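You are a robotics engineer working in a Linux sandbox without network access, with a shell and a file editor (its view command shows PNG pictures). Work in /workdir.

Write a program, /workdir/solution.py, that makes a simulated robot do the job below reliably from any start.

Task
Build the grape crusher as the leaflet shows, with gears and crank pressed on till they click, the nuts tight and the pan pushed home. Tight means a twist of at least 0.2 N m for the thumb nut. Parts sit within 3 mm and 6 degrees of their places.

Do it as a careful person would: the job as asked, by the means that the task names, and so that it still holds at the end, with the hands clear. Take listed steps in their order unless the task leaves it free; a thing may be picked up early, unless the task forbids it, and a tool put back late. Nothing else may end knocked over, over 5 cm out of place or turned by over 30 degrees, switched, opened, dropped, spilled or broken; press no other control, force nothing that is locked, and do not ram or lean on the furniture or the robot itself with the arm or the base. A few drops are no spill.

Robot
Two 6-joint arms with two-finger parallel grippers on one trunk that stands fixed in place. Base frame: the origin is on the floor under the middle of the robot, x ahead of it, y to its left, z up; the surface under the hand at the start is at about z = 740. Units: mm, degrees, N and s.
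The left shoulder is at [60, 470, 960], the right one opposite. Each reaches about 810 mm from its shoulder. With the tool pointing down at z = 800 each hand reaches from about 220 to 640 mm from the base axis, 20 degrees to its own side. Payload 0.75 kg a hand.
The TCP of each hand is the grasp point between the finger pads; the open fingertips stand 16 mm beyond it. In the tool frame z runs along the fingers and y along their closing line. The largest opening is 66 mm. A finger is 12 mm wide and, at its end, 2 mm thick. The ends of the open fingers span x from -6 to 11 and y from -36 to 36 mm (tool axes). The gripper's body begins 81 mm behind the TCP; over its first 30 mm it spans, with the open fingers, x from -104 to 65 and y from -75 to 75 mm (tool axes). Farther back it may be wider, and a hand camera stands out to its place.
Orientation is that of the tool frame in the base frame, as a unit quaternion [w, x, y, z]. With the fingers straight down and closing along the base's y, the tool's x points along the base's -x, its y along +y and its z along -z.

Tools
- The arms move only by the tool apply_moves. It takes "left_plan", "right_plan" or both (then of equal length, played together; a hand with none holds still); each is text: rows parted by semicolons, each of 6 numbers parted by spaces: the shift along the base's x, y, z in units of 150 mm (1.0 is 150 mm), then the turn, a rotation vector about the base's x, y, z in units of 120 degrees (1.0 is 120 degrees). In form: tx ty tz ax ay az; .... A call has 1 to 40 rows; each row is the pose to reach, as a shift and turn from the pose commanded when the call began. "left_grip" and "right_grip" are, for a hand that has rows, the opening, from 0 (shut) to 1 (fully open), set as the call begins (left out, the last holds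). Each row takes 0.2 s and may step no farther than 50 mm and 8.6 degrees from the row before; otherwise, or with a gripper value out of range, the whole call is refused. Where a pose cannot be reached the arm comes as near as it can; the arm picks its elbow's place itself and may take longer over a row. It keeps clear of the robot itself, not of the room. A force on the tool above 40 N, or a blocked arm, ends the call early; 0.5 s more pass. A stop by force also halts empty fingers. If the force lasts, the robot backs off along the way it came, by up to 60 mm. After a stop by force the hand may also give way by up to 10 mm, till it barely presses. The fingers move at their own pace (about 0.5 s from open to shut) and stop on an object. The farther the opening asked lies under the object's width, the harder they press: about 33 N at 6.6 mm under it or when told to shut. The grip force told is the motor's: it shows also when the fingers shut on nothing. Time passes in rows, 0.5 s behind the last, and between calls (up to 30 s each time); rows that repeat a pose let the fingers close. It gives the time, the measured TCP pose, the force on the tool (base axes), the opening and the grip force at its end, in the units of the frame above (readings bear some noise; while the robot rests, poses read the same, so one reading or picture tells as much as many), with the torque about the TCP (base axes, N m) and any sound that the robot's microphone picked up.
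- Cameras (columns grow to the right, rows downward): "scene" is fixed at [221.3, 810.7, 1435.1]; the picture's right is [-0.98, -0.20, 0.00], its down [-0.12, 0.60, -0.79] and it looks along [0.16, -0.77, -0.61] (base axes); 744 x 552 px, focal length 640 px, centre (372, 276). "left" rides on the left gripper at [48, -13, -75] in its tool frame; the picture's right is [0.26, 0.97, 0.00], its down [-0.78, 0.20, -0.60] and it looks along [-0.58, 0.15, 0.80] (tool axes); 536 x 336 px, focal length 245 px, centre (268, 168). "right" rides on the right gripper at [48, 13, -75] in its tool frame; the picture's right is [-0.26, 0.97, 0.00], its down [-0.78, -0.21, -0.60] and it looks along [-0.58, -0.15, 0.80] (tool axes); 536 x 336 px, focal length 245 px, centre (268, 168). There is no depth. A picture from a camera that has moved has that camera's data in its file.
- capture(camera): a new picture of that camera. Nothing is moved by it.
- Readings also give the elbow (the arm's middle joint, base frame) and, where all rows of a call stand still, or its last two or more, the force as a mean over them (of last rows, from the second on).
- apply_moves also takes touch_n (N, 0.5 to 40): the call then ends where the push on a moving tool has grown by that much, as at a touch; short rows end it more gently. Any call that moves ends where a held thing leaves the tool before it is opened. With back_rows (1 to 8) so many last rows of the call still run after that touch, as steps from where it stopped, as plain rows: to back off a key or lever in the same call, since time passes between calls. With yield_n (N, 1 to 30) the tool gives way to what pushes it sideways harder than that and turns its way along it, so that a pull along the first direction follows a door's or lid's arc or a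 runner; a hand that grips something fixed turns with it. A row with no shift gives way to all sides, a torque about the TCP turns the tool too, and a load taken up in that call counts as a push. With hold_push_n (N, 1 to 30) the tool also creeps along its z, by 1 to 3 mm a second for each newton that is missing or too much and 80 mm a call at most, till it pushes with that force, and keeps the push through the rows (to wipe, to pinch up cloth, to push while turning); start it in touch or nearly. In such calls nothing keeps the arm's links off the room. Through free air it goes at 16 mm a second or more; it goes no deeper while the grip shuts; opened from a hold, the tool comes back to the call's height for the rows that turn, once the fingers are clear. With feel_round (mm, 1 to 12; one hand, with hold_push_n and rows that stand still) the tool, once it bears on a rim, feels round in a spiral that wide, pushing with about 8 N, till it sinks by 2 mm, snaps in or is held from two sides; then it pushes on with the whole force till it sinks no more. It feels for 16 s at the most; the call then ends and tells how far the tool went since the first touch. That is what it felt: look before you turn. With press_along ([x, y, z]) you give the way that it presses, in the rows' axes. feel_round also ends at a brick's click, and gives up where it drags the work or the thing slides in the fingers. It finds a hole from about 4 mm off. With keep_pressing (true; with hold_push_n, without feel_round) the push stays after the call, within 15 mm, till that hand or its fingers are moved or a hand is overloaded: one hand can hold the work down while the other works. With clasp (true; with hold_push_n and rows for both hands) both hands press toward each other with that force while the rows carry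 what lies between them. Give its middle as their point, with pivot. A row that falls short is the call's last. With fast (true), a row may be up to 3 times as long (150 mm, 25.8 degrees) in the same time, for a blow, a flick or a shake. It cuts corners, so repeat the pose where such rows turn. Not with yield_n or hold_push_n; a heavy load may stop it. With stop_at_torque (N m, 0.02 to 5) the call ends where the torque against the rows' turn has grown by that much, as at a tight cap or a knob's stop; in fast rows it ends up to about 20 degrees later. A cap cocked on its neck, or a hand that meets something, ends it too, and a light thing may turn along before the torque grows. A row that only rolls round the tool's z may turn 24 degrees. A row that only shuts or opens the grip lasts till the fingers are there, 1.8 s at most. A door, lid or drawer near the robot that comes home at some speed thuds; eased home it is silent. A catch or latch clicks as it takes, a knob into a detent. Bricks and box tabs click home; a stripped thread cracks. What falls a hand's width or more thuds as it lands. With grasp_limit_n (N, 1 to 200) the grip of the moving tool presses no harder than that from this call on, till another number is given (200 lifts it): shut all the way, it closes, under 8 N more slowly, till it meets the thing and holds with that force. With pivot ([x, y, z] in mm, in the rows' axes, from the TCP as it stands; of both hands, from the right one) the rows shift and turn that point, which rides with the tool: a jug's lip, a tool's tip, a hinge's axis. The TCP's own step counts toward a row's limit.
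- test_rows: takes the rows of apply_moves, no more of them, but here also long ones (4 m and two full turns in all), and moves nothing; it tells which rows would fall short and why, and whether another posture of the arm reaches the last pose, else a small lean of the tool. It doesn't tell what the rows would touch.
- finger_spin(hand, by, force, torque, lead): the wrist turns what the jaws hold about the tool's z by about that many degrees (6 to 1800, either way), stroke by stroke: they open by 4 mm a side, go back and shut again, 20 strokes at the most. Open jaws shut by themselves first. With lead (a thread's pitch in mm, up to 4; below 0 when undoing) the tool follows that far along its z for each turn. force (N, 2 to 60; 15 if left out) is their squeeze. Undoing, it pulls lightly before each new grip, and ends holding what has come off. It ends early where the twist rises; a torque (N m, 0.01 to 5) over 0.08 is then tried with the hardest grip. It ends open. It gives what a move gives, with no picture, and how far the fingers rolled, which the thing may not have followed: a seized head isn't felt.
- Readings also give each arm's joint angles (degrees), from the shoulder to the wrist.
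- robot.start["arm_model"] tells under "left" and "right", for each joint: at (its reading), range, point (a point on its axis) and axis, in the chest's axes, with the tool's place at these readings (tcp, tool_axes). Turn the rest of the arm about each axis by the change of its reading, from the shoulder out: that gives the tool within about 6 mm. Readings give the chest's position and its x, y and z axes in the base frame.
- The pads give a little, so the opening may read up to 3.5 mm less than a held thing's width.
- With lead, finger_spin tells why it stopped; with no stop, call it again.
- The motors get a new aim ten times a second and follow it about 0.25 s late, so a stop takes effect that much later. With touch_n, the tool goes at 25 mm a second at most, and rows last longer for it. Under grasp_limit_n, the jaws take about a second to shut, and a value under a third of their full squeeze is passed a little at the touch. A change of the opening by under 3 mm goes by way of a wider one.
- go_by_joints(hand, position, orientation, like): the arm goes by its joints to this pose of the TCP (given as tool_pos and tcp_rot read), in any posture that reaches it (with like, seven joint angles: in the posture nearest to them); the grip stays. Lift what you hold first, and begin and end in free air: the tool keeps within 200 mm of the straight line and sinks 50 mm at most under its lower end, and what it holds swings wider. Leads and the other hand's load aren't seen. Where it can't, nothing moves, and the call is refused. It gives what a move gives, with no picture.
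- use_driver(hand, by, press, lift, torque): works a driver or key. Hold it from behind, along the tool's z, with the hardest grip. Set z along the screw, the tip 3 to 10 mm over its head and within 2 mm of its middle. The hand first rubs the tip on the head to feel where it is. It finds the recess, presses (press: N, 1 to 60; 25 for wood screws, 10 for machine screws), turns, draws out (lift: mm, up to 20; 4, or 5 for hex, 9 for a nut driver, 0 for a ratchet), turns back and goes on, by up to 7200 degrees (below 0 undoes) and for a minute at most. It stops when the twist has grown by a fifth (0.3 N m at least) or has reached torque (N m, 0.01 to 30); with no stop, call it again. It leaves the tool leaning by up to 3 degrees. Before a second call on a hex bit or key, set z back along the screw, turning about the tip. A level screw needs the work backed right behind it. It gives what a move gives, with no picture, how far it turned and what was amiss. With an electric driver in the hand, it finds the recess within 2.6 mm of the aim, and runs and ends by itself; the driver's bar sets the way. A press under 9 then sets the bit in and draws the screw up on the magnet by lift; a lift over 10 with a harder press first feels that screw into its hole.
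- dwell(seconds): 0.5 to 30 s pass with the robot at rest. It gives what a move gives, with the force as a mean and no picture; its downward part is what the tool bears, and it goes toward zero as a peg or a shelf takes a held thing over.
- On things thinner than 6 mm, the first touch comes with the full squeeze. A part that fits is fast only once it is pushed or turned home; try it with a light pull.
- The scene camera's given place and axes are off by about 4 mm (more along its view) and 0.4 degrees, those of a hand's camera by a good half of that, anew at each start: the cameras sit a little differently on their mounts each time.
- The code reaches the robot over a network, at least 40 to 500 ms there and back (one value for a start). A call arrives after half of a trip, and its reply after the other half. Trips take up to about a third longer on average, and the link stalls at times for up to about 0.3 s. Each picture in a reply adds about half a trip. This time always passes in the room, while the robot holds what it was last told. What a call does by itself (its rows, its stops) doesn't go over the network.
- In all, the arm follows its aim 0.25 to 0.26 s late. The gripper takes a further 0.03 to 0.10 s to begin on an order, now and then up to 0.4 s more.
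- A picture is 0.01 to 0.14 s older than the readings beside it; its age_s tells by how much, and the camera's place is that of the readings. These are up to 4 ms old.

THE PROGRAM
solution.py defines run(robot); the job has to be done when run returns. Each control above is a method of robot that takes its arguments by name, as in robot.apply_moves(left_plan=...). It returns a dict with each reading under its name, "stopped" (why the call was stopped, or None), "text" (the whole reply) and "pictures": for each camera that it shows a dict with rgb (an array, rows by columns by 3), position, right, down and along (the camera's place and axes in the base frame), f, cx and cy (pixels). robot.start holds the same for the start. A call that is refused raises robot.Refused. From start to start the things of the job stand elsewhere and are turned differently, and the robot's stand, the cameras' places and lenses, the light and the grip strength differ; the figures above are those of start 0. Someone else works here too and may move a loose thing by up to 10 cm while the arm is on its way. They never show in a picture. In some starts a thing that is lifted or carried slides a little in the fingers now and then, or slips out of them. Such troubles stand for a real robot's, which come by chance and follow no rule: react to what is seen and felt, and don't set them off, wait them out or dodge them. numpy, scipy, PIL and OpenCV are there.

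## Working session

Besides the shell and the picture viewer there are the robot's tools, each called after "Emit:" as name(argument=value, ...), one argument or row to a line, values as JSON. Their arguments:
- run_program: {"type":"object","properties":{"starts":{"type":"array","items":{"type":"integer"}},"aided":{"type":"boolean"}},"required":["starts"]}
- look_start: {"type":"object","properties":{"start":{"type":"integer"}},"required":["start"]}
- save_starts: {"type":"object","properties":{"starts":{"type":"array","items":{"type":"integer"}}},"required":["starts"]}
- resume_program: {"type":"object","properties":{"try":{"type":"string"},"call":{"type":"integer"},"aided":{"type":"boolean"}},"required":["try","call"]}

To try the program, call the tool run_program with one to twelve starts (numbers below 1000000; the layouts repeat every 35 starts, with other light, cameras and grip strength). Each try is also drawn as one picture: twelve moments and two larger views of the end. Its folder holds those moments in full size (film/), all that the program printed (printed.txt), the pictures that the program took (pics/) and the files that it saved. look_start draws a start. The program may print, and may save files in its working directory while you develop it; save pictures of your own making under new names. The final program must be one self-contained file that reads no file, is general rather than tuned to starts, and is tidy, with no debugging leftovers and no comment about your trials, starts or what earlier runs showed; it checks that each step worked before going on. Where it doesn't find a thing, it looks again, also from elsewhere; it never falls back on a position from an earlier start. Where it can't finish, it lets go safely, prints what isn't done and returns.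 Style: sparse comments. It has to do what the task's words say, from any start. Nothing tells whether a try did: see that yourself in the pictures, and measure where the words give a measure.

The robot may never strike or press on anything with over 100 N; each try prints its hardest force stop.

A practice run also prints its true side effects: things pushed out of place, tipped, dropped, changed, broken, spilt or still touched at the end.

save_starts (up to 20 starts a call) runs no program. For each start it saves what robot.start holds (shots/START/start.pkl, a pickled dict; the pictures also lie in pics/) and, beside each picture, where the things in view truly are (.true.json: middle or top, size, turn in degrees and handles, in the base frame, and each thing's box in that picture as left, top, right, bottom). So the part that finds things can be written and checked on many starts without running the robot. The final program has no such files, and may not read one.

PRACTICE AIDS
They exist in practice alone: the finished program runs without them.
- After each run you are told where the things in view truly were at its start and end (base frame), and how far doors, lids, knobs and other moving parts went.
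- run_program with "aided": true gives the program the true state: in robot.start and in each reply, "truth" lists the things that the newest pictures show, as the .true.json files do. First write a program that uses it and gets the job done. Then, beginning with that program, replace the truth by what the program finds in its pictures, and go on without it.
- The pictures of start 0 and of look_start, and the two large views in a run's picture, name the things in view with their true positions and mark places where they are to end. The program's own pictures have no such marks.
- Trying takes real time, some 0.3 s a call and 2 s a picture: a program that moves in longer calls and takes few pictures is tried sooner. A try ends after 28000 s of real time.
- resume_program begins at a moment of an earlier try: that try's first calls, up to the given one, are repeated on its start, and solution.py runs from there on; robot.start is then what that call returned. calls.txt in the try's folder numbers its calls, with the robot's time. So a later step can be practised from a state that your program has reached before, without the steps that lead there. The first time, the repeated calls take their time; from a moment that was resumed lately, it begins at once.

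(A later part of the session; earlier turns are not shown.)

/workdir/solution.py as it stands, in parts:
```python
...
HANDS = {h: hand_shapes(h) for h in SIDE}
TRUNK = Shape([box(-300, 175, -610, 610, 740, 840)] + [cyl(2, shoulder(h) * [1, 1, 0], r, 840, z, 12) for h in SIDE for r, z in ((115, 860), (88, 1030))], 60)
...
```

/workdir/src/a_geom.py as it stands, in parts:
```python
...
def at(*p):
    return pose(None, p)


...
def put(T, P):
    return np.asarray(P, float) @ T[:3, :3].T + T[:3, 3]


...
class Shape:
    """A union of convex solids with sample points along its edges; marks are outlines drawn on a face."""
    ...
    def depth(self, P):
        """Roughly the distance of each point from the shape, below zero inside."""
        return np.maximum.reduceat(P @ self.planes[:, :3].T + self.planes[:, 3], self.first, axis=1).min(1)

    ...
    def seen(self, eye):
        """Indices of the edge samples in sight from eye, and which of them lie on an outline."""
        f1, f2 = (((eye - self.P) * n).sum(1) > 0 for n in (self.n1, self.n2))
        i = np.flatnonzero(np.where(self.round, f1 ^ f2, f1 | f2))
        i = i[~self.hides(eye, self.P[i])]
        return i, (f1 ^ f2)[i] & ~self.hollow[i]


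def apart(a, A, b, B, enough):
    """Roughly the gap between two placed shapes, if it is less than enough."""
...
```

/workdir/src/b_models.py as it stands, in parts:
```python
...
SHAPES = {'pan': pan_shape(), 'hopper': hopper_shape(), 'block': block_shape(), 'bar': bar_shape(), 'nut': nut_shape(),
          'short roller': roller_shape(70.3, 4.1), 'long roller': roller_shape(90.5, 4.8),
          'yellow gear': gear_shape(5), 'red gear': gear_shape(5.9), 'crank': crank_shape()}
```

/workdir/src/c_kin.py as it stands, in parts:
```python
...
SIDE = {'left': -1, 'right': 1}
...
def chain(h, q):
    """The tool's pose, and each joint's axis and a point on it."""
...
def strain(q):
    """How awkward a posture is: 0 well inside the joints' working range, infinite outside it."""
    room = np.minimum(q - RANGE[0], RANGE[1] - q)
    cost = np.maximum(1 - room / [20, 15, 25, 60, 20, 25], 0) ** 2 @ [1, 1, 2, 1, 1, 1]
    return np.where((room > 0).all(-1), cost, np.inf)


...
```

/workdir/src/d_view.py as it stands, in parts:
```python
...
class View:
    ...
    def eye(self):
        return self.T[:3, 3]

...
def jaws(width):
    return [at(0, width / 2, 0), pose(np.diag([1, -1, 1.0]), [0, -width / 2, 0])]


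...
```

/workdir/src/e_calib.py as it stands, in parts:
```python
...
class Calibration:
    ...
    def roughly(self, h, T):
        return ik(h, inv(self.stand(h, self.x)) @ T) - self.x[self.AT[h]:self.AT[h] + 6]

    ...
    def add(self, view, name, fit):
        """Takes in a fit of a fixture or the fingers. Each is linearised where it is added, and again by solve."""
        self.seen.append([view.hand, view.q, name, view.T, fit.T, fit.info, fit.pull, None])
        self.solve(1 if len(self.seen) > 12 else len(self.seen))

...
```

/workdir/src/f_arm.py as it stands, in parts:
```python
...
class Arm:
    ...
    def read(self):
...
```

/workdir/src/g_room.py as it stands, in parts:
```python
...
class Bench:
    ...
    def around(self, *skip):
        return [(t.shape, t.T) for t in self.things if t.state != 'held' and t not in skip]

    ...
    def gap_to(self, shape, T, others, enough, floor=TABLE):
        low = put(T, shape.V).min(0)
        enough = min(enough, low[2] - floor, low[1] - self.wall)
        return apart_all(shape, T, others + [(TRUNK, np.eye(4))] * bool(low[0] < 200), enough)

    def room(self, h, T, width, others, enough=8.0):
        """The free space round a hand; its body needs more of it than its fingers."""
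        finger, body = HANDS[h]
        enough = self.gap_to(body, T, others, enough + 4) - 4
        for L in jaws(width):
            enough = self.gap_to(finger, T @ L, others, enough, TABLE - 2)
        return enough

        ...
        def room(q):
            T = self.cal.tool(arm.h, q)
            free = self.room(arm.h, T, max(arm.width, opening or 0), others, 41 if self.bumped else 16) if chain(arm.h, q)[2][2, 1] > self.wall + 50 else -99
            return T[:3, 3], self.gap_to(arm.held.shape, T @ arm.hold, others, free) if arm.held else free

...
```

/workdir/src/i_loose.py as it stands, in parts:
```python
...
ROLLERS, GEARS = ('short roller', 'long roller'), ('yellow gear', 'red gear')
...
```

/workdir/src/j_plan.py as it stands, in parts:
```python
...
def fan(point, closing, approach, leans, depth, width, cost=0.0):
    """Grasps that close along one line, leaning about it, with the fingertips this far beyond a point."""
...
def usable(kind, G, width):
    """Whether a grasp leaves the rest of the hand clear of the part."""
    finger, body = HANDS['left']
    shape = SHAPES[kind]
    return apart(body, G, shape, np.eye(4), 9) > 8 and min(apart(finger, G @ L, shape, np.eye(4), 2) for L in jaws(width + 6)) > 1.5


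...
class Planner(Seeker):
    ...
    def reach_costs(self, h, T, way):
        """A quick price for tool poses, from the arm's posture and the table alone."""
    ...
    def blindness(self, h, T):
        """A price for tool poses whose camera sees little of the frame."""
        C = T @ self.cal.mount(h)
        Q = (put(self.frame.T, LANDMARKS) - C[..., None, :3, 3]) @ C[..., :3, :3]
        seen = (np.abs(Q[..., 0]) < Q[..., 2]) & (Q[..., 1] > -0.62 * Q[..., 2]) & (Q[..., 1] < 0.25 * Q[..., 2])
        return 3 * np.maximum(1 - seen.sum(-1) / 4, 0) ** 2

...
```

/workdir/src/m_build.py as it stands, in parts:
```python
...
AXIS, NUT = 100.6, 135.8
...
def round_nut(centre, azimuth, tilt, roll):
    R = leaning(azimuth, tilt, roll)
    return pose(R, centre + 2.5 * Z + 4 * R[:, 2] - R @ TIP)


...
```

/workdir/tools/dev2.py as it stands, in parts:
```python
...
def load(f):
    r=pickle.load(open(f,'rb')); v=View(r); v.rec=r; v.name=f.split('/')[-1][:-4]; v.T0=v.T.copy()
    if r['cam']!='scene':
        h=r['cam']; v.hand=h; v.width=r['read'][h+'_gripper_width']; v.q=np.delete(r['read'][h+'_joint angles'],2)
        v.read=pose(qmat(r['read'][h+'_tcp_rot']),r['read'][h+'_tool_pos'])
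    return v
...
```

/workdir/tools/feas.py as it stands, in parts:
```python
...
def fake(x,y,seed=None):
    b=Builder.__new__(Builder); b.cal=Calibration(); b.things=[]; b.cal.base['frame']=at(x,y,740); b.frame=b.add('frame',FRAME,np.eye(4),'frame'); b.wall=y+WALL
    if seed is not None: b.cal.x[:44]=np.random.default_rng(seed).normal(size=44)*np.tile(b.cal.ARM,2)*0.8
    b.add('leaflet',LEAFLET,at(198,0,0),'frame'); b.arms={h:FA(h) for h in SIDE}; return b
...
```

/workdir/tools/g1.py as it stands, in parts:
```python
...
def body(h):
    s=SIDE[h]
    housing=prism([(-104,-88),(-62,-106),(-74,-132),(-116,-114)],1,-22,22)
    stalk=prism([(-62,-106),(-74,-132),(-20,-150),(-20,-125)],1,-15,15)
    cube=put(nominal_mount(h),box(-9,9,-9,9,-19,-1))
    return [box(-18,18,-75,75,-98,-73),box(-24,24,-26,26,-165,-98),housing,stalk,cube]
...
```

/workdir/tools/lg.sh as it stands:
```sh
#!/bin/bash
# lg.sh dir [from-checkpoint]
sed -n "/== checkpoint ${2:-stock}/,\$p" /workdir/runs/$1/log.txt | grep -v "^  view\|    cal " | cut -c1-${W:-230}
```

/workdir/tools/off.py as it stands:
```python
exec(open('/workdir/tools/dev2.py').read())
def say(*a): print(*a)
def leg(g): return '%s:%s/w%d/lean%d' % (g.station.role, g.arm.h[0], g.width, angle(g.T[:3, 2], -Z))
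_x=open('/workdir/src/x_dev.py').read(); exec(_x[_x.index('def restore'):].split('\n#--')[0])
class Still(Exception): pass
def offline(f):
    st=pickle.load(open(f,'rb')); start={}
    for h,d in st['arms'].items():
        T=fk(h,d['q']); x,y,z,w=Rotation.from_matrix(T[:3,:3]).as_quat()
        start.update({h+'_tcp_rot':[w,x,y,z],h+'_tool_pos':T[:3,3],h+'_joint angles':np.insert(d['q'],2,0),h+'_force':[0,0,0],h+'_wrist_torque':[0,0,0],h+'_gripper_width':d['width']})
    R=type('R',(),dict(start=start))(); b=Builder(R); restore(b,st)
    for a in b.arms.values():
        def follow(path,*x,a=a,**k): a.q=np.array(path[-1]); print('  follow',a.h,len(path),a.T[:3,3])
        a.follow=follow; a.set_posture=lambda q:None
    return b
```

```bash
cd /workdir; W=175 tools/lg.sh 037_start36 hopper | head -40;  W=175 tools/lg.sh 037_start36 hopper | tail -22; echo; W=175 tools/lg.sh 037_start40 hopper | awk 'NR<14 || NR%4==0' | head -32; grep -h RSS runs/037*/log.txt | tr '\n' ' '
```

```text
== checkpoint hopper call 601 t 941.50
  inspect ('nut',) [ 321.49 -571.88  749.02] -> nut [ 320.39 -570.95  747.26] [0.03 0.01 1.  ] 0.62 0.82 clue 1.00 
  best_plan nut loose [ 320.39 -570.95  747.26] 1.18 [('start:r/w25/l43', 'goal:r/w25/l45')] 
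  close_on nut width 23.40 of 25.80 miss [-1.22  0.41 -0.55] 
    hold nut sup 0.80 size 200 change [-0.18  3.17  0.37  0.8  -0.02  0.22] width 23.40
  best_plan nut held [ 320.16 -571.07  746.68] 0.89 [('start:r/w25/l40', 'goal:r/w25/l41')] 
    peck from [-1.28  0.8  -0.45 -0.3   0.33 10.9 ] aside [-0.  0. -0.]
    hold nut sup 0.74 size 175 change [ 0.83  6.46  1.   -0.16 -0.17  1.76] width 23.30
    peck to [0.51 0.74 6.64] left 6.64 seen [-0.43 -7.02 -0.61  2.4   0.18  5.17] [6.2 7.4 1.9] T[51, 80, 149] y-37 t0
TROUBLE nut1 a pose is out of reach
  regain done t 981.70 
  best_plan nut held [ 320.16 -571.07  746.68] 6.62 [('start:r/w25/l33', 'table:r/w25/l33'), ('table:r/w25/l26', 'goal:r/w25/l26')] 
  set_down done t 993.70 
  best_plan nut loose [ 354.05 -266.25  746.47] 2.85 [('start:r/w25/l25', 'goal:r/w25/l26')] 
  close_on nut width 24.90 of 25.80 miss [-1.5  -0.21 -2.37] 
  best_plan nut held [ 353.78 -266.34  745.97] 1.27 [('start:r/w25/l27', 'goal:r/w25/l27')] 
    peck from [-0.47  0.57  0.51  0.59  0.47 12.7 ] aside [-0.  0. -0.]
    peck to [ 0.68  0.23 -2.33] left -2.33 seen [ 0.15 -0.3   0.28  0.37 -0.12 -1.77] [9.9 5.9 0.3] T[50, 80, 142] y172 t0
    stroke left 306 294 56 180
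    found nut 0.85 290 [-0.29 -0.46  0.08  0.54  0.41  7.8 ]
    turn 0 141.60 w 25.20 by 11.46 tip [ 2.3  -2.99  1.01] [-6.   4.4 11. ] [-0.17 -0.12  0.08]  T[50, 80, 142] y161 t0
    turn 20 141.60 w 23.20 by 11.82 tip [ 1.93 -2.58 -1.85] [-3.1  1.9  9.9] [-0.07 -0.04  0.11]  T[50, 80, 142] y137 t0
    turn 40 141.60 w 23.20 by 12.00 tip [ 1.71 -2.28 -1.35] [-6.8  5.8 10.8] [-0.1  -0.07  0.06]  T[50, 80, 142] y137 t0
    turn 60 141.60 w 23.40 by 11.94 tip [ 1.59 -1.86 -1.02] [-8.9  6.9 12.2] [-0.05  0.01  0.02]  T[50, 80, 142] y136 t0
    turn 80 141.60 w 23.70 by 11.70 tip [ 1.43 -1.9  -2.  ] [-7.6  6.1 10.5] [-0.08 -0.16  0.08]  T[50, 80, 142] y137 t0
    turn 100 141.60 w 23.30 by 11.76 tip [ 1.51 -2.24 -2.14] [-2.1  1.3 10.1] [-0.02 -0.02  0.09]  T[50, 80, 142] y137 t0
    turn 120 141.60 w 23.40 by 11.70 tip [ 1.73 -2.44 -1.48] [-4.1  2.   9.4] [-0.18 -0.15  0.06]  T[50, 80, 142] y136 t0
    turn 140 141.60 w 23.30 by 11.82 tip [ 1.65 -2.39 -1.4 ] [-8.2  6.6 12.2] [-0.1  -0.09  0.07]  T[50, 80, 142] y137 t0
  STOP apply_moves stopped in row 5 (left hand): the torque grew by the amount asked; the commanded pose is now the measured one
    turn 160 141.60 w 23.30 by 2.11 tip [ 2.45 -2.41 -1.11] [-1.   3.1  4.9] [-0.08  0.1  -0.09] the torque grew by the am T[50, 80, 142] y146 t0
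    found nut 0.83 246 [-0.38 -0.33 -0.89  0.13  0.02  7.4 ]
    turn 180 141.20 w 23.40 by 12.00 tip [ 1.14 -1.56 -0.96] [-5.6  3.2 10.7] [-0.07 -0.25  0.07]  T[50, 80, 142] y135 t0
    turn 200 141.20 w 23.40 by 12.00 tip [ 0.58 -1.04 -4.68] [-4.2  3.1  8.6] [-0.15 -0.21  0.08]  T[50, 80, 142] y136 t0
    turn 220 141.20 w 23.20 by 11.94 tip [ 1.21 -2.2  -1.69] [-1.5 -0.5  8.6] [ 0.03 -0.16  0.15]  T[50, 80, 142] y136 t0
    turn 240 141.20 w 23.20 by 12.00 tip [ 1.28 -2.36 -1.62] [-1.  -1.3  7.8] [ 0.   -0.16  0.13]  T[50, 80, 142] y136 t0
    turn 260 141.20 w 23.40 by 12.00 tip [ 1.08 -1.89 -0.72] [-2.8  2.   9.2] [-0.13 -0.28  0.08]  T[50, 80, 142] y137 t0
    turn 280 141.20 w 23.20 by 12.00 tip [ 1.32 -2.4  -0.44] [-2.8  1.3  9.4] [-0.05 -0.28  0.11]  T[50, 80, 142] y136 t0
    turn 300 141.20 w 23.20 by 12.00 tip [ 0.93 -1.82 -2.04] [-2.2 -0.8  8.4] [ 0.02 -0.17  0.12]  T[50, 80, 142] y136 t0
    turn 320 141.20 w 23.60 by 12.00 tip [ 0.9  -1.39 -1.45] [-5.4  3.8  9.6] [-0.1  -0.25  0.09]  T[50, 80, 142] y137 t0
    turn 340 141.20 w 23.20 by 11.94 tip [ 1.11 -1.82 -1.88] [-1.2  0.3  8.6] [-0.14 -0.28  0.11]  T[50, 80, 142] y136 t0
    turn 4040 142.12 w 23.40 by 12.00 tip [ 0.82 -1.51 -0.84] [-6.7  5.2 11.9] [ 0.01 -0.14  0.09]  T[49, 81, 142] y135 t0
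    turn 4060 142.12 w 23.30 by 12.00 tip [ 0.81 -2.29 -2.51] [ 0.2 -1.6  8. ] [ 0.   -0.15  0.13]  T[49, 81, 142] y136 t0
  STOP apply_moves stopped in row 5 (left hand): the torque grew by the amount asked; the commanded pose is now the measured one
    turn 4080 142.12 w 23.20 by 3.32 tip [ 1.58 -2.05 -2.07] [0.1 3.3 3.8] [-0.01  0.18 -0.07] the torque grew by the am T[49, 81, 142] y145 t0
    frame [ 0.02  0.17  0.45 -1.76  1.76 -0.95]
    frame [ 0.02  0.17  0.45 -1.76  1.76 -0.95]
    found nut 0.84 293 [-0.28 -0.18 -1.48 -0.45  0.82  9.24]
    turn 4100 143.04 w 23.30 by 12.00 tip [ 1.37 -2.7  -0.06] [ 0.9 -3.4  8.3] [-0.01 -0.32  0.14]  T[49, 81, 142] y135 t0
    turn 4120 143.04 w 23.10 by 12.00 tip [ 0.74 -1.12 -2.39] [-2.  -1.2  8.5] [ 0.03 -0.2   0.08]  T[49, 81, 142] y135 t0
    turn 4140 143.04 w 23.30 by 11.94 tip [ 0.8  -1.84 -2.64] [ 2.2 -3.7  6.4] [-0.01 -0.19  0.15]  T[49, 81, 142] y136 t0
    turn 4160 143.04 w 23.20 by 11.70 tip [ 0.98 -2.11 -0.38] [-1.2 -0.6  9. ] [-0.02 -0.19  0.09]  T[49, 81, 142] y137 t0
    turn 4180 143.04 w 23.20 by 12.00 tip [ 0.75 -1.27 -0.48] [-3.   1.9  7.9] [-0.17 -0.25  0.14]  T[49, 81, 142] y136 t0
    turn 4200 143.04 w 23.10 by 12.00 tip [ 1.34 -2.35 -2.22] [-5.2  4.2  9.6] [-0.01 -0.21  0.09]  T[49, 81, 142] y137 t0
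    turn 4220 143.04 w 23.40 by 12.00 tip [ 1.36 -2.61 -2.05] [ 6.9 -6.   7. ] [ 0.06 -0.06  0.01]  T[49, 81, 142] y136 t0
    turn 4240 143.04 w 23.10 by 12.00 tip [ 0.87 -1.78 -2.07] [-0.3 -1.2  7.2] [-0.02 -0.17  0.18]  T[49, 81, 142] y136 t0
    turn 4260 143.04 w 23.20 by 12.00 tip [ 0.99 -1.84 -0.52] [-3.   0.8  9.2] [ 0.06 -0.13  0.11]  T[49, 81, 142] y136 t0
    turn 4280 143.04 w 23.10 by 12.00 tip [ 1.1  -2.51 -1.07] [-2.   1.4 10.5] [-0.14 -0.27  0.07]  T[49, 81, 142] y136 t0
    turn 4300 143.04 w 23.40 by 12.00 tip [ 1.08 -2.25 -1.67] [-1.4  0.1  7.4] [ 0.   -0.19  0.12]  T[49, 81, 142] y136 t0
    screwed False 4320.00
TROUBLE nut1 a nut does not get tight
TIME UP
RSS 206 cpu 126.37

== checkpoint hopper call 741 t 1099.70
  inspect ('nut',) [ 457.06 -417.23  758.96] -> nut [ 458.54 -418.28  758.08] [ 0.   -0.01  1.  ] 0.72 0.87 clue 1.00 
  best_plan nut loose [ 458.54 -418.28  758.08] 6.33 [('start:r/w25/l0', 'table:r/w25/l0'), ('table:l/w25/l36', 'goal:l/w25/l36')] 
  close_on nut width 24.20 of 25.80 miss [1.61 0.26 0.26] 
  best_plan nut held [ 458.69 -417.83  759.35] 6.33 [('start:r/w25/l3', 'table:r/w25/l1'), ('table:l/w25/l36', 'goal:l/w25/l36')] 
  set_down done t 1146.50 
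  best_plan nut loose [345.49 -97.95 745.85] 3.00 [('start:l/w25/l35', 'goal:l/w25/l36')] 
  close_on nut width 24.90 of 25.80 miss [-0.33 -1.8  -0.71] 
    hold nut sup 0.87 size 205 change [-0.64  3.37 -0.53  0.16  0.04  0.8 ] width 24.90
  best_plan nut held [345.86 -97.3  746.87] 5.61 [('start:l/w25/l32', 'table:l/w25/l32'), ('table:l/w25/l45', 'goal:l/w25/l45')] 
  set_down done t 1179.70 
  best_plan nut loose [386.81 221.59 757.8 ] 1.28 [('start:l/w25/l44', 'goal:l/w25/l45')] 
  close_on nut width 25.20 of 25.80 miss [ 1.18 -1.83 -0.18] 
    peck to [-0.99  0.32  0.19] left 0.19 seen [-0.06 -0.03  0.1  -0.54  0.43  0.97] [-5.4  4.4 -1.1] T[50, 80, 144] y75 t0
    turn 41 141.49 w 23.40 by 41.16 tip [ 1.61 -2.24 -0.69] [-3.5  2.6 10.1] [-0.11 -0.13  0.1 ]  T[50, 80, 142] y4 t0
    turn 207 141.49 w 23.40 by 41.79 tip [ 1.18 -2.13 -0.19] [-5.9  4.   9.7] [ 0.05 -0.02  0.09]  T[50, 80, 141] y-176 t0
    turn 374 141.49 w 23.30 by 41.37 tip [ 1.2  -1.78 -1.05] [-4.3  2.7  8.8] [-0.1  -0.21  0.08]  T[50, 80, 141] y4 t0
    turn 498 140.24 w 23.30 by 41.58 tip [ 1.27 -1.79 -1.86] [-5.5  3.9  9.7] [-0.02 -0.04  0.07]  T[50, 80, 140] y-130 t0
    turn 664 140.24 w 23.40 by 42.00 tip [ 1.56 -2.23 -1.  ] [-4.   2.9  9.7] [-0.21 -0.23  0.07]  T[50, 80, 140] y48 t0
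    found nut 0.87 294 [0.13 0.15 0.19 0.35 0.01 4.39]
    turn 956 138.19 w 23.40 by 41.58 tip [ 0.98 -2.03 -2.17] [-1.7  0.4  0.6] [ 0.04 -0.18  0.09]  T[50, 80, 139] y95 t0
    turn 1123 138.19 w 23.30 by 41.58 tip [ 1.7  -3.21 -0.84] [ 0.9 -1.7  2.6] [ 0.07 -0.03  0.08]  T[50, 80, 138] y-85 t0
    turn 1248 137.37 w 23.30 by 41.37 tip [ 1.42 -3.52  2.35] [-4.3  2.6  3.7] [-0.11 -0.27  0.05]  T[50, 80, 138] y138 t0
    turn 1415 137.37 w 23.20 by 41.16 tip [ 1.7  -3.32  0.7 ] [-3.6  0.2  2.1] [-0.01 -0.16  0.11]  T[50, 80, 138] y-41 t0
    turn 1582 137.37 w 23.40 by 41.37 tip [ 1.48 -3.48 -1.36] [-2.8  0.4  0.2] [-0.06 -0.2   0.13]  T[50, 80, 137] y140 t0
    turn 1707 136.09 w 23.90 by 41.79 tip [ 1.47 -2.61  0.59] [-1.   0.7  8.1] [0.18 0.03 0.01]  T[50, 80, 137] y4 t0
    turn 1874 136.09 w 23.70 by 41.79 tip [ 0.94 -1.59 -1.56] [-6.9  4.6  2.4] [-0.07 -0.24  0.09]  T[50, 80, 136] y-175 t0
    found nut 0.91 268 [ 0.06  0.24  0.74  0.01 -0.02  1.24]
    turn 2117 135.30 w 23.80 by 35.88 tip [ 1.32 -2.01 -1.22] [-5.2  3.8  2.4] [ 0.07 -0.12  0.09]  T[50, 80, 136] y50 t0
  best_plan crank loose [416.06 136.43 820.5 ] 3.77 [('start:l/w21/l39', 'goal:l/w21/l45')] 
    peck from [-0.3  -0.06  0.25 -8.49 -0.16  0.68] aside [ 0.  0. -0.]
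    slide 0 1.10 [-5.6  8.1  0.7] T[-94, -31, 81] y-90 t90
RSS 207 cpu 93.14 RSS 206 cpu 126.37 RSS 206 cpu 88.76 RSS 207 cpu 217.51 RSS 205 cpu 92.33 RSS 211 cpu 70.32 RSS 204 cpu 106.86 RSS 207 cpu 201.01 RSS 208 cpu 93.33 RSS 230 cpu 86.67 RSS 209 cpu 33.22 RSS 208 cpu 38.21 
```

```bash
cd /workdir; ls runs/037_start40/pics | wc -l; ls runs/037_start40/v*.pkl | wc -l; wc -l runs/037_start40/calls.txt; sed -n '850,866p' runs/037_start40/calls.txt | cut -c1-140; ls -l --time-style=full-iso runs/037_start40/v*.pkl | awk '{print $7,$9}' | awk 'NR%25==1'; grep "view" runs/037_start40/log.txt | awk 'NR%25==1'; du -sh runs; df -h . | tail -1
```

```text
390
192
1075 runs/037_start40/calls.txt
850 1312.1 s apply_moves
851 1313.2 s apply_moves
852 1316.2 s apply_moves
853 1316.4 s capture
854 1317.7 s apply_moves
855 1320.4 s apply_moves
856 1321.5 s apply_moves
857 1324.3 s apply_moves
858 1325.7 s apply_moves
859 1328.4 s apply_moves
860 1329.5 s apply_moves
861 1332.4 s apply_moves
862 1333.5 s apply_moves
863 1336.7 s apply_moves
864 1337.8 s apply_moves
865 1340.6 s apply_moves
866 1341.7 s apply_moves
04:12:14.248657341 runs/037_start40/v000.pkl
04:16:06.938357674 runs/037_start40/v025.pkl
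04:20:39.060873951 runs/037_start40/v050.pkl
04:25:28.109764235 runs/037_start40/v075.pkl
04:29:20.223151825 runs/037_start40/v100.pkl
04:34:36.505784408 runs/037_start40/v125.pkl
04:40:55.428440214 runs/037_start40/v150.pkl
04:44:40.450890783 runs/037_start40/v175.pkl
  view 0 left t 0.00 call 1
  view 25 right t 143.70 call 70
  view 50 right t 330.40 call 183
  view 75 right t 511.10 call 298
  view 100 right t 670.00 call 412
  view 125 right t 869.60 call 553
  view 150 right t 1047.70 call 712
  view 175 left t 1229.80 call 809
2.6G	runs
/dev/vda        252G  4.2G   78G   6% /
```

```bash
cd /workdir; W=200 tools/lg.sh 037_start63 stock | head -40; echo; W=200 tools/lg.sh 037_start67 stock | head -70
```

```text
== checkpoint stock call 43 t 84.40
  inspect ('pan',) [314.33 453.88 771.28] -> pan [314.7  454.61 770.58] [0.02 0.01 1.  ] 0.68 0.77 clue 0.94 
  best_plan pan loose [314.7  454.61 770.58] 0.66 [('start:l/w2/l1', 'goal:l/w2/l1')] 
  close_on pan width 2.50 of 2 miss [-0.65  0.53 -1.35] 
  best_plan pan held [312.08 454.06 770.98] 0.26 [('start:l/w2/l1', 'goal:l/w2/l3')] 
    peck from [  0.15   0.07  -0.09 -49.16   0.15   0.01] aside [ 0.  0. -0.]
    peck to [-0.1  -0.15 -0.52] left 0.10 seen [-0.09 -0.08  0.01 -0.05  0.01  0.2 ] [-4.   5.6 -0.4] T[-72, 1, 36] y-90 t3
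    poke plan left 1.36 [ 0.77  0.   -0.64] [-79.6  -0.   31. ]
  TEXT 73 left hand out of reach, approached as far as the arm can: row 4 (row 4: the arm would meet the robot's body; short by 4.0 mm and 4.0 degrees)
TROUBLE pan the left arm was stopped on its way: out of reach
  regain done t 163.30 
    poke plan left 1.36 [ 0.77  0.   -0.64] [-79.6  -0.   31. ]
  TEXT 75 left hand out of reach, approached as far as the arm can: row 1 (row 1: the arm would meet the robot's body; short by 5.0 mm and 1.0 degrees)
TROUBLE pan the left arm was stopped on its way: out of reach
  regain done t 165.30 
  best_plan pan loose [418.71  54.77 771.  ] 0.21 [('start:l/w2/l0', 'goal:l/w2/l1')] 
  close_on pan width 2.40 of 2 miss [ 0.61 -1.01  0.83] 
TROUBLE pan a pan did not come away
  regain done t 183.20 
    poke plan left 1.40 [ 0.77  0.   -0.64] [-79.6  -0.   31. ]
  TEXT 87 left hand out of reach, approached as far as the arm can: row 14 (row 14: the arm would meet the robot's body; short by 5.0 mm and 1.0 degrees)
TROUBLE pan the left arm was stopped on its way: out of reach
  regain done t 188.20 
    poke plan left 1.40 [ 0.77  0.   -0.64] [-79.6  -0.   31. ]
  TEXT 89 left hand out of reach, approached as far as the arm can: row 2 (row 2: the arm would meet the robot's body; short by 11.0 mm and 2.0 degrees)
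TROUBLE pan the left arm was stopped on its way: out of reach
  regain done t 190.30 
  best_plan pan loose [414.54  59.23 779.12] 0.21 [('start:l/w2/l1', 'goal:l/w2/l1')] 
TROUBLE pan a pan has moved
GAVE UP pan
RSS 209 cpu 33.22

== checkpoint stock call 46 t 80.80
  inspect ('block',) [375.2   49.19 747.65] -> block [374.9   49.69 748.12] [0.   0.02 1.  ] 0.64 0.82 clue 1.00 
  best_plan block loose [374.9   49.69 748.12] 0.71 [('start:l/w18/l1', 'table:l/w18/l0')] (10.4s cpu-wall)
  close_on block width 17.10 of 18 miss [ 0.24 -0.17  0.62] 
  best_plan block held [375.    50.3  748.64] 0.55 [('start:l/w18/l1', 'table:l/w18/l1')] (3.0s cpu-wall)
  set_down done t 140.20 
  inspect ('pan',) [359.43 415.14 770.98] -> pan [360.14 414.28 770.46] [0.01 0.01 1.  ] 0.65 0.73 clue 0.55 
  best_plan pan loose [360.14 414.28 770.46] 0.33 [('start:l/w2/l0', 'goal:l/w2/l1')] 
  close_on pan width 2.40 of 2 miss [-0.01 -0.2  -0.97] 
  best_plan pan held [359.66 415.36 771.38] 0.31 [('start:l/w2/l2', 'goal:l/w2/l1')] 
    peck from [  0.14  -0.12   0.   -49.3    0.18   0.25] aside [ 0.  0. -0.]
    peck to [-0.15 -0.12 -1.14] left 0.15 seen [ 0.32  0.22 -0.21 -0.42  0.29 -0.94] [-4.4  6.4 -0.6] T[-64, -6, 35] y-90 t2
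    poke plan left 1.28 [ 0.77  0.   -0.64] [-79.6   0.   31. ]
  TEXT 96 left hand out of reach, approached as far as the arm can: row 34 (row 34: the arm would meet the robot's body; short by 4.0 mm and 1.0 degrees)
CRASH pan Traceback (most recent call last):
  File "solution.py", line 2392, in attempt
    step()
    ~~~~^^
  File "solution.py", line 2290, in put_pan
    view = self.snap(self.poke(handle, X, -6 - pan.local[0, 3], 4, pan))
                     ~~~~~~~~~^^^^^^^^^^^^^^^^^^^^^^^^^^^^^^^^^^^^^^^^^
  File "solution.py", line 2124, in poke
    self.travel(arm, shifted(T, -way * (distance + 8) - T[:3, 2] * 15), 0)
    ~~~~~~~~~~~^^^^^^^^^^^^^^^^^^^^^^^^^^^^^^^^^^^^^^^^^^^^^^^^^^^^^^^^^^^
  File "solution.py", line 1058, in travel
    self.route(arm, arm.joints(goal), opening)
    ~~~~~~~~~~^^^^^^^^^^^^^^^^^^^^^^^^^^^^^^^^
  File "solution.py", line 1104, in route
    stop = arm.follow(marks[1:], step, grip=opening)
  File "solution.py", line 878, in follow
    return self.send(self.rows(marks, step), **options)
           ~~~~~~~~~^^^^^^^^^^^^^^^^^^^^^^^^^^^^^^^^^^^
  File "solution.py", line 2503, in _armsend
    r = _send(self, aims, grip, free, **k)
  File "solution.py", line 830, in send
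    self.set_posture(self.q)
    ~~~~~~~~~~~~~~~~^^^^^^^^
  File "solution.py", line 809, in set_posture
    self.link.call('go_by_joints', hand=self.h, position=T[:3, 3].tolist(), orientation=[w, x, y, z], like=np.insert(q, 2, 0).tolist())
    ~~~~~~~~~~~~~~^^^^^^^^^^^^^^^^^^^^^^^^^^^^^^^^^^^^^^^^^^^^^^^^^^^^^^^^^^^^^^^^^^^^^^^^^^^^^^^^^^^^^^^^^^^^^^^^^^^^^^^^^^^^^^^^^^^^^
  File "solution.py", line 2438, in _linkcall
    r = _call(self, name, **k); self.n += 1
  File "solution.py", line 753, in call
    reply = getattr(self.robot, name)(**options)
    return self._answer()
           ~~~~~~~~~~~~^^
Refused: it found no way there; nothing moved

  regain done t 193.00 
    poke plan left 1.28 [ 0.77  0.   -0.64] [-79.6   0.   31. ]
  TEXT 97 left hand out of reach, approached as far as the arm can: row 2 (row 2: the arm would meet the robot's body; short by 3.0 mm and 1.0 degrees)
CRASH pan Traceback (most recent call last):
  File "solution.py", line 2392, in attempt
    step()
    ~~~~^^
  File "solution.py", line 2290, in put_pan
    view = self.snap(self.poke(handle, X, -6 - pan.local[0, 3], 4, pan))
                     ~~~~~~~~~^^^^^^^^^^^^^^^^^^^^^^^^^^^^^^^^^^^^^^^^^
  File "solution.py", line 2124, in poke
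    self.travel(arm, shifted(T, -way * (distance + 8) - T[:3, 2] * 15), 0)
    ~~~~~~~~~~~^^^^^^^^^^^^^^^^^^^^^^^^^^^^^^^^^^^^^^^^^^^^^^^^^^^^^^^^^^^
  File "solution.py", line 1058, in travel
    self.route(arm, arm.joints(goal), opening)
    ~~~~~~~~~~^^^^^^^^^^^^^^^^^^^^^^^^^^^^^^^^
  File "solution.py", line 1104, in route
    stop = arm.follow(marks[1:], step, grip=opening)
  File "solution.py", line 878, in follow
```

```bash
cd /workdir; cat > /tmp/d24.py <<'E'
exec(open('/workdir/tools/off.py').read())
def moves(d):
    f=open(d+'/moves.pkl','rb')
    while True:
        try: yield pickle.load(f)
        except Exception: return
def info(h,q):
    T,ax,pts=chain(h,q); body=HANDS[h][1]
    return 'q %s wrist %s tcp %s z %s x %s'%(q.round(0),pts[3].round(0),T[:3,3].round(0),T[:3,2].round(2),T[:3,0].round(2)), [round(apart(Shape([S],7),T,TRUNK,np.eye(4),90)) for S in body.solids]
for d in ('037_start63','037_start67'):
    for m in moves('/workdir/runs/'+d):
        if m['stop']: print(d,m['n'],m['stop'][:20],*info(m['h'],m['aim']))
best=[]
for d in glob.glob('/workdir/runs/03[3-7]_*'):
    for m in moves(d) if os.path.exists(d+'/moves.pkl') else ():
        if not m['stop']:
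            T,ax,pts=chain(m['h'],m['aim'])
            if pts[3][0]<260: best.append((TRUNK.depth(pts[3][None])[0],d[-11:],m['h'],m['aim']))
best.sort(key=lambda b:b[0]); seen=set()
for b in best:
    if b[1] not in seen: seen.add(b[1]); print(round(b[0]),b[1],b[2],*info(b[2],b[3]))
    if len(seen)>7: break
E
python /tmp/d24.py; grep -h "robot's body\|would meet" runs/0[23]*/log.txt | cut -c1-170 | sed 's/TEXT [0-9]*//' | sort | uniq -c | sort -rn | head; grep -l "would meet" runs/*/log.txt
```

```text
037_start63 74 out of reach q [ 78.  41.  98. -72.  51.  43.] wrist [148.  40. 923.] tcp [302.  25. 797.] z [ 0.77 -0.08 -0.63] x [ 0.02  0.99 -0.1 ] [4, 13, 7, 20, 37]
037_start63 76 out of reach q [ 78.  41.  98. -71.  51.  43.] wrist [148.  41. 920.] tcp [302.  27. 793.] z [ 0.77 -0.07 -0.64] x [ 0.02  1.   -0.09] [3, 12, 5, 17, 36]
037_start63 88 out of reach q [ 78.  40.  97. -68.  53.  36.] wrist [149.  36. 934.] tcp [303.  27. 807.] z [ 0.77 -0.04 -0.64] x [ 0.04  1.   -0.02] [4, 21, 18, 23, 32]
037_start63 90 out of reach q [ 79.  40.  97. -69.  53.  37.] wrist [147.  36. 931.] tcp [302.  27. 805.] z [ 0.78 -0.05 -0.63] x [ 0.04  1.   -0.02] [3, 18, 15, 22, 32]
037_start67 109 out of reach q [ 74.  45.  83. -61.  51. -55.] wrist [199.  -1. 944.] tcp [343. -12. 806.] z [ 0.72 -0.05 -0.69] x [0.68 0.21 0.7 ] [53, 46, 37, 4, 90]
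037_start67 111 out of reach q [ 74.  46.  83. -61.  51. -56.] wrist [198.  -0. 939.] tcp [342. -10. 801.] z [ 0.72 -0.05 -0.69] x [0.68 0.21 0.7 ] [55, 43, 32, 3, 90]
037_start67 115 out of reach q [  57.   67.   32.  -16.   49. -167.] wrist [381. -32. 971.] tcp [473. -97. 806.] z [ 0.46 -0.33 -0.82] x [ 0.48 -0.69  0.54] [90, 90, 90, 90, 90]
41 037_start41 right q [ 70.  43. 106. -94.  54.  57.] wrist [201. -92. 881.] tcp [378. -83. 787.] z [ 0.88  0.04 -0.47] x [ 0.02 -1.   -0.05] [61, 72, 9, 58, 90]
42 037_start36 right q [ 64.  39. 117. -98.  55.  63.] wrist [ 216. -147.  882.] tcp [ 392. -155.  788.] z [ 0.88 -0.04 -0.47] x [-0.05 -1.   -0.01] [68, 83, 15, 68, 90]
43 /034_start9 left q [ 71.  53.  81. -77.  58.  38.] wrist [217.   3. 883.] tcp [389.   9. 780.] z [ 0.86  0.03 -0.51] x [-0.05  1.   -0.04] [67, 82, 16, 62, 90]
43 033_start17 left q [  72.   55.   78.  -80.   61. -143.] wrist [211.  -7. 883.] tcp [390.  -5. 795.] z [ 0.9   0.01 -0.44] x [ 0.02 -1.    0.02] [71, 82, 15, 63, 90]
45 037_start40 right q [ 68.  42. 106. -89.  53.  56.] wrist [211. -97. 885.] tcp [ 382. -101.  783.] z [ 0.86 -0.02 -0.51] x [-0.06 -1.   -0.06] [63, 76, 15, 62, 90]
46 /033_start9 left q [ 72.  53.  80. -76.  58.  37.] wrist [215.   1. 886.] tcp [387.   7. 784.] z [ 0.86  0.03 -0.51] x [-0.06  1.   -0.04] [69, 78, 16, 57, 90]
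47 033_start14 left q [  73.   52.   83.  -77.   55. -139.] wrist [204.   5. 887.] tcp [372.   0. 780.] z [ 0.84 -0.03 -0.54] x [ 0.03 -1.    0.09] [61, 66, 12, 50, 90]
49 037_start39 right q [  69.   47.   94.  -82.   58. -132.] wrist [222. -53. 889.] tcp [396. -69. 792.] z [ 0.87 -0.08 -0.48] x [0.12 0.99 0.05] [73, 79, 21, 71, 90]
      1    left hand out of reach, approached as far as the arm can: row 4 (row 4: the arm would meet the robot's body; short by 4.0 mm and 4.0 degrees)
      1    left hand out of reach, approached as far as the arm can: row 34 (row 34: the arm would meet the robot's body; short by 4.0 mm and 1.0 degrees)
      1    left hand out of reach, approached as far as the arm can: row 2 (row 2: the arm would meet the robot's body; short by 3.0 mm and 1.0 degrees)
      1    left hand out of reach, approached as far as the arm can: row 2 (row 2: the arm would meet the robot's body; short by 11.0 mm and 2.0 degrees)
      1    left hand out of reach, approached as far as the arm can: row 19 (row 19: the arm would meet the robot's body; short by 11.0 mm and 5.0 degrees)
      1    left hand out of reach, approached as far as the arm can: row 14 (row 14: the arm would meet the robot's body; short by 5.0 mm and 1.0 degrees)
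      1    left hand out of reach, approached as far as the arm can: row 1 (row 1: the arm would meet the robot's body; short by 8.0 mm and 6.0 degrees)
      1    left hand out of reach, approached as far as the arm can: row 1 (row 1: the arm would meet the robot's body; short by 5.0 mm and 1.0 degrees)
      1    left hand out of reach, approached as far as the arm can: row 1 (row 1: the arm would meet the robot's body; short by 22.0 mm and 3.0 degrees)
      1    left hand out of reach, approached as far as the arm can: row 1 (row 1: the arm would meet the robot's body; short by 15.0 mm and 5.0 degrees)
runs/037_start63/log.txt
runs/037_start67/log.txt
```

```bash
cd /workdir; W=210 tools/lg.sh 037_start41 stock | grep -v "peck\|hold \|frame \[" | head -44; echo; W=210 tools/lg.sh 037_start48 pan | grep -v "peck\|hold \|frame \[" | head -12; echo;  W=210 tools/lg.sh 037_start47 long | grep -v "peck\|hold \|frame \[" | head -20
```

```text
== checkpoint stock call 41 t 84.20
  inspect ('block',) [ 399.82 -104.58  747.61] -> block [ 399.91 -104.85  746.83] [-0.    0.01  1.  ] 0.63 0.81 clue 1.00 
  best_plan block loose [ 399.91 -104.85  746.83] 1.35 [('start:r/w27/l30', 'table:r/w27/l29')] 
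  close_on block width 26.60 of 27.80 miss [-0.9   0.47 -0.99] 
  best_plan block held [ 399.5  -104.96  748.54] 0.24 [('start:r/w27/l29', 'table:r/w27/l29')] 
  set_down done t 160.10 
  inspect ('pan',) [381.85 270.55 771.01] -> pan [384.9  268.56 771.7 ] [ 0.01 -0.    1.  ] 0.76 0.81 clue 0.62 
  best_plan pan loose [384.9  268.56 771.7 ] 4.46 [('start:l/w2/l9', 'table:l/w2/l9'), ('table:r/w2/l0', 'goal:r/w2/l1')] 
  close_on pan width 2.40 of 2 miss [ 0.29  0.12 -2.32] 
  best_plan pan held [383.29 269.38 770.96] 4.31 [('start:l/w2/l17', 'table:l/w2/l17'), ('table:r/w2/l0', 'goal:r/w2/l1')] 
  STOP apply_moves stopped in row 1 (left hand): the held thing left the tool; the commanded pose is now the measured one
  ! set_down the left arm was stopped on its way: stopped in row 1 (left hand): the held thing left the tool; the commanded pose is now the measured one
TROUBLE pan the left arm was stopped on its way: stopped in row 1 (left hand): the held thing left the tool; the commanded pose is now the measured one
  regain done t 192.80 
  best_plan pan held [383.29 269.38 770.96] 4.29 [('start:l/w2/l18', 'table:l/w2/l18'), ('table:r/w2/l0', 'goal:r/w2/l1')] 
  ! set_down a pan has gone astray
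TROUBLE pan a pan has gone astray
  inspect ('pan',) [ 625.15 -160.01  760.18] -> 
  inspect ('pan',) [583.01  29.09 768.46] -> 
  regain done t 303.70 
  inspect ('pan',) [381.01 271.29 770.97] -> pan [381.16 271.02 771.52] [0.02 0.   1.  ] 0.75 0.81 clue 0.71 
  best_plan pan loose [381.16 271.02 771.52] 4.46 [('start:l/w2/l30', 'table:l/w2/l29'), ('table:r/w2/l0', 'goal:r/w2/l1')] 
  close_on pan width 2.30 of 2 miss [ 0.64  0.76 -0.96] 
  best_plan pan held [380.18 271.76 771.65] 4.34 [('start:l/w2/l30', 'table:l/w2/l31'), ('table:r/w2/l0', 'goal:r/w2/l1')] 
  set_down done t 352.00 
  best_plan pan loose [ 363.83 -108.77  760.32] 0.22 [('start:r/w2/l0', 'goal:r/w2/l1')] 
  close_on pan width 2.30 of 2 miss [ 0.23  0.27 -0.19] 
  best_plan pan held [ 363.96 -109.31  759.96] 0.22 [('start:r/w2/l0', 'goal:r/w2/l2')] 
    poke plan right 1.27 [ 0.87  0.   -0.5 ] [-79.6   0.   31. ]
    poke right [-80.94   3.8   29.91] [-9.1 -2.9  3.2] 1.36
    found pan 0.65 564 [ 0.46 -2.19  0.42  1.28  0.68  1.39]
== checkpoint pan call 196 t 431.80
  best_plan block loose [390.02   2.47 747.6 ] 3.07 [('start:r/w18/l42', 'goal:r/w18/l42')] 
  close_on block width 17.20 of 18 miss [-0.65  0.04 -0.85] 
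  best_plan block held [390.03   2.45 748.06] 1.06 [('start:r/w18/l41', 'goal:r/w18/l42')] 
    found block 0.87 336 [ 1.08 -0.3   0.42  0.41 -0.39  1.19]
== checkpoint block1 call 222 t 475.30
  inspect ('block',) [312.29 118.55 746.82] -> block [312.48 118.85 748.42] [ 0.01 -0.    1.  ] 0.68 0.83 clue 1.00 
  best_plan block loose [312.48 118.85 748.42] 5.02 [('start:r/w18/l30/tw12', 'goal:r/w18/l29')] 
  close_on block width 17.30 of 18 miss [ 0.63 -0.65 -0.73] 
  best_plan block held [312.98 118.86 748.48] 1.97 [('start:r/w18/l30', 'goal:r/w18/l30')] 
    found block 0.86 241 [ 0.41  0.96  0.21 -0.21 -0.4   0.34]
== checkpoint block2 call 251 t 522.70
  inspect ('block',) [630.26  19.83 747.31] -> block [629.45  20.28 748.11] [-0.01  0.01  1.  ] 0.69 0.84 clue 1.00 

== checkpoint pan call 146 t 346.30
  ! inspect no hand can look at a place
TROUBLE block1 no hand can look at a place
  regain done t 346.30 
  inspect ('block',) [492.9  111.99 749.8 ] -> block [492.49 112.13 749.49] [ 1.   -0.01  0.01] 0.63 0.79 clue 1.00 
  best_plan block loose [492.49 112.13 749.49] 20.86 [('start:l/w16/l45/tw24', 'table:l/w16/l45'), ('table:l/w18/l0', 'table:l/w18/l0'), ('table:r/w18/l42', 'goal:r/w18/l48')] (8.5s cpu-wall)
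  close_on block width 15.70 of 16.60 miss [0.59 0.03 1.14] 
  best_plan block held [491.81 111.12 749.14] 9.20 [('start:l/w16/l62', 'table:l/w16/l28'), ('table:r/w18/l42', 'goal:r/w18/l48')] 
  set_down done t 397.10 
  inspect ('block',) [350.49 122.51 753.9 ] -> block [350.67 113.66 752.76] [0. 1. 0.] 0.44 0.68 clue 1.00 
  best_plan block loose [350.67 113.66 752.76] 4.09 [('start:r/w18/l41', 'goal:r/w18/l48')] 
  close_on block width 17.40 of 18 miss [ 2.03 -0.17 -1.22] 

== checkpoint long call 299 t 522.60
  inspect ('bar',) [ 703.75 -226.24  748.03] -> bar [ 701.96 -227.4   748.72] [ 0.04 -0.   -1.  ] 0.73 0.88 clue 1.00 
  best_plan bar loose [ 701.96 -227.4   748.72] inf [] 
TROUBLE bar1 no hand reaches a bar
  regain done t 528.70 
  inspect ('bar',) [ 380.39 -491.37  748.55] -> bar [ 379.97 -491.18  748.33] [-0.01 -0.01  1.  ] 0.67 0.84 clue 1.00 
  best_plan bar loose [ 379.97 -491.18  748.33] 4.52 [('start:r/w14/l41/tw12', 'goal:r/w14/l42')] 
  close_on bar width 13.00 of 14 miss [-0.79 -0.63 -0.73] 
  best_plan bar held [ 378.55 -491.02  748.03] 2.31 [('start:r/w14/l43', 'goal:r/w14/l42')] 
    found bar 0.89 619 [ 0.36  0.24 -0.04  0.1  -0.2  -0.61]
== checkpoint bar1 call 332 t 573.50
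  best_plan bar loose [ 701.96 -227.4   748.72] inf [] 
TROUBLE bar2 no hand reaches a bar
  regain done t 573.50 
  best_plan bar loose [ 701.96 -227.4   748.72] inf [] 
TROUBLE bar2 no hand reaches a bar
  regain done t 573.50 
  best_plan bar loose [ 701.96 -227.4   748.72] inf [] 
TROUBLE bar2 no hand reaches a bar
  regain done t 573.50 
```

```bash
cd /workdir; cat > /tmp/d25.py <<'E'
exec(open('/workdir/tools/feas.py').read())
def built(b,nuts=()):
    b.add('pan',SHAPES['pan'],at(-6,0,31),'frame','built')
    for x in (50,-50): b.add('bar',SHAPES['bar'],at(x,0,116.3),'frame','built')
    for k,y in zip(GEARS,(21,-21)): b.add(k,SHAPES[k],at(-65.7,y,AXIS),'frame','built')
    b.add('hopper',SHAPES['hopper'],at(0,0,125.3),'frame','built')
def table(b,x,y):
    centre,others=put(b.frame.T,[x,y,NUT]),b.around()
    az=np.arange(-180,180,6)
    print('      ',''.join('%-10d'%a for a in az[::10]))
    for h in SIDE:
      for roll in (0,180):
        for tilt in range(0,81,8):
            T=np.array([round_nut(centre,a,tilt,roll) for a in az]); q,high=(b.cal.roughly(h,at(0,0,z)@T) for z in (0,10)); c=np.maximum(strain(q),strain(high))
            s=''.join(' ' if not np.isfinite(k) else (lambda r:'x' if r<0 else str(int(r)))(b.room(h,U,38,others,9)) for U,k in zip(T,c))
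            if s.strip(' x'): print(h[0],'%3d%3d'%(roll,tilt),s)
for f in ((536,-148),(581,-49)):
    b=fake(*f); built(b); print(f); table(b,50,80)
E
time python /tmp/d25.py
```

```text
(536, -148)
       -180      -120      -60       0         60        120       
l   0 48                       33                                    
l   0 56                    3333333x                                 
l   0 64                   3333  31xx                                
l   0 72                   3333  22xx                                
l   0 80                   333   xxxx                                
l 180 48                      3  3                                   
l 180 56                   3333 3320                                 
l 180 64                   3333  32xx                                
l 180 72                   3333  xxxx                                
l 180 80                   10x    xxx                                
r   0 24                                 xxxxxxx24                   
r   0 32                              xxxxxxxxxxx1100x               
r   0 40                             1xxxxxxxxxxxxxxxxx              
r   0 48                            31xxxxxxxxxxxxxxxxxx             
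r 180 24                                xxxx   xx24                  
r 180 40                            31xxxxxxx  xxxxxxxx              
r 180 48                            00xxxxxxx xxxxxxxxxx             
r 180 56                           0xxxxxxxx   xxxxxxxxx             
(581, -49)
       -180      -120      -60       0         60        120       
l   0 40                      333333                                 
l   0 48                    3333333331x                              
l   0 56                  333333333xxxxx                             
l   0 64                  333333   xxxxx                             
l   0 72                  333333  2xxxxxx                            
l   0 80                  33333    xxxxx                             
l 180 40                     444  443                                
l 180 48                   33333  2200x                              
l 180 56                  3333333 20xxxx                             
l 180 64                  333333   xxxxxx                            
l 180 72                  333333   xxxxxx                            
l 180 80                  110xx    xxxxx                             
real	0m1.221s
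user	0m1.416s
sys	0m0.060s
```

```bash
cd /workdir; cat > /tmp/d26.py <<'E'
exec(open('/workdir/tools/feas.py').read())
def table(b,x,y):
    others=b.around(); finger,body=HANDS['left']
    for h in SIDE:
      for lean in range(-78,79,6):
        for n,(G,w,c) in enumerate(fan([-1,0,5.6],Y,-Z,[lean],6,27.8)):
            P=b.frame.T@at(x,y,118.8); T=P@G; q=b.cal.roughly(h,T)
            if np.isfinite(strain(q)):
                print(h,lean,n,'x',T[:3,0].round(1),'z',T[:3,2].round(1),q.round(0),'cost %.1f blind %.1f'%(b.reach_costs(h,T[None],12*Z)[0],b.blindness(h,at(0,0,12)@T)),'body %.1f'%b.gap_to(body,T,others,30),'finger %.1f'%min(b.gap_to(finger,T@L,others,20) for L in jaws(33)), usable('block',G,w))
for f in ((581,-49),):
    b=fake(*f); print(f); table(b,50,21);  print(); table(b,50,-21)
E
time python /tmp/d26.py
```

```text
(581, -49)
right -78 0 x [-0.2  0.  -1. ] z [ 1.   0.  -0.2] [ 50.  66.  48. -94.  49. 111.] cost 5.5 blind 0.0 body -10.6 finger 1.3 True
right -78 1 x [0.2 0.  1. ] z [ 1.   0.  -0.2] [ 50.  66.  48. -95.  49. -69.] cost 1.8 blind 0.0 body -11.4 finger 0.7 True
right -72 0 x [-0.3  0.  -1. ] z [ 1.   0.  -0.3] [ 50.  64.  46. -84.  47. 101.] cost 5.0 blind 0.0 body -5.7 finger 0.9 True
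right -72 1 x [0.3 0.  1. ] z [ 1.   0.  -0.3] [ 50.  65.  47. -85.  47. -78.] cost 1.4 blind 0.0 body -7.5 finger 1.3 True
right -66 0 x [-0.4  0.  -0.9] z [ 0.9  0.  -0.4] [ 49.  64.  43. -73.  47.  91.] cost 4.8 blind 0.0 body -8.1 finger 0.6 True
right -66 1 x [0.4 0.  0.9] z [ 0.9  0.  -0.4] [ 50.  64.  44. -73.  46. -88.] cost 1.4 blind 0.0 body 2.5 finger 1.0 True
right -60 0 x [-0.5  0.  -0.9] z [ 0.9  0.  -0.5] [ 49.  64.  38. -61.  48.  79.] cost 4.9 blind 0.0 body 2.2 finger 0.3 True
right -60 1 x [0.5 0.  0.9] z [ 0.9  0.  -0.5] [ 49.  64.  39. -62.  48. -99.] cost 1.7 blind 0.0 body 12.4 finger 0.8 True
right -54 0 x [-0.6  0.  -0.8] z [ 0.8  0.  -0.6] [ 48.  67.  30. -49.  53.  68.] cost 6.2 blind 0.0 body 12.3 finger 0.2 True
right -54 1 x [0.6 0.  0.8] z [ 0.8  0.  -0.6] [  48.   66.   32.  -50.   52. -111.] cost 2.9 blind 0.0 body 17.0 finger 0.6 True

right -78 0 x [-0.2  0.  -1. ] z [ 1.   0.  -0.2] [  48.   58.   63. -103.   48.  122.] cost 4.8 blind 0.0 body -10.6 finger 1.3 True
right -78 1 x [0.2 0.  1. ] z [ 1.   0.  -0.2] [  48.   59.   64. -104.   48.  -57.] cost 1.0 blind 0.0 body -11.4 finger 0.7 True
right -72 0 x [-0.3  0.  -1. ] z [ 1.   0.  -0.3] [ 47.  56.  62. -93.  44. 113.] cost 4.3 blind 0.0 body -5.7 finger 0.9 True
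right -72 1 x [0.3 0.  1. ] z [ 1.   0.  -0.3] [ 47.  57.  63. -94.  44. -66.] cost 0.7 blind 0.0 body -7.5 finger 1.3 True
right -66 0 x [-0.4  0.  -0.9] z [ 0.9  0.  -0.4] [ 47.  55.  60. -82.  42. 102.] cost 3.9 blind 0.0 body -8.1 finger 0.6 True
right -66 1 x [0.4 0.  0.9] z [ 0.9  0.  -0.4] [ 47.  56.  61. -83.  42. -77.] cost 0.5 blind 0.0 body 2.5 finger 1.0 True
right -60 0 x [-0.5  0.  -0.9] z [ 0.9  0.  -0.5] [ 46.  55.  57. -69.  42.  90.] cost 3.4 blind 0.0 body 2.2 finger 0.3 True
right -60 1 x [0.5 0.  0.9] z [ 0.9  0.  -0.5] [ 46.  55.  58. -70.  42. -89.] cost 0.4 blind 0.0 body 12.4 finger 0.8 True
right -54 0 x [-0.6  0.  -0.8] z [ 0.8  0.  -0.6] [ 45.  56.  52. -56.  44.  77.] cost 3.0 blind 0.0 body 12.3 finger 0.2 True
right -54 1 x [0.6 0.  0.8] z [ 0.8  0.  -0.6] [  45.   55.   53.  -57.   43. -101.] cost 0.4 blind 0.0 body 17.0 finger 0.6 True
right -48 0 x [-0.7  0.  -0.7] z [ 0.7  0.  -0.7] [ 44.  57.  46. -44.  48.  66.] cost 2.7 blind 0.0 body 20.4 finger 0.2 True
right -48 1 x [0.7 0.  0.7] z [ 0.7  0.  -0.7] [  44.   57.   47.  -45.   47. -113.] cost 0.4 blind 0.0 body 22.7 finger 0.6 True
right -42 0 x [-0.7  0.  -0.7] z [ 0.7  0.  -0.7] [ 43.  60.  36. -34.  55.  55.] cost 3.2 blind 0.0 body 26.9 finger 0.3 True
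right -42 1 x [0.7 0.  0.7] z [ 0.7  0.  -0.7] [  43.   60.   39.  -34.   54. -123.] cost 1.0 blind 0.0 body 28.2 finger 0.6 True
real	0m0.564s
user	0m0.829s
sys	0m0.032s
```

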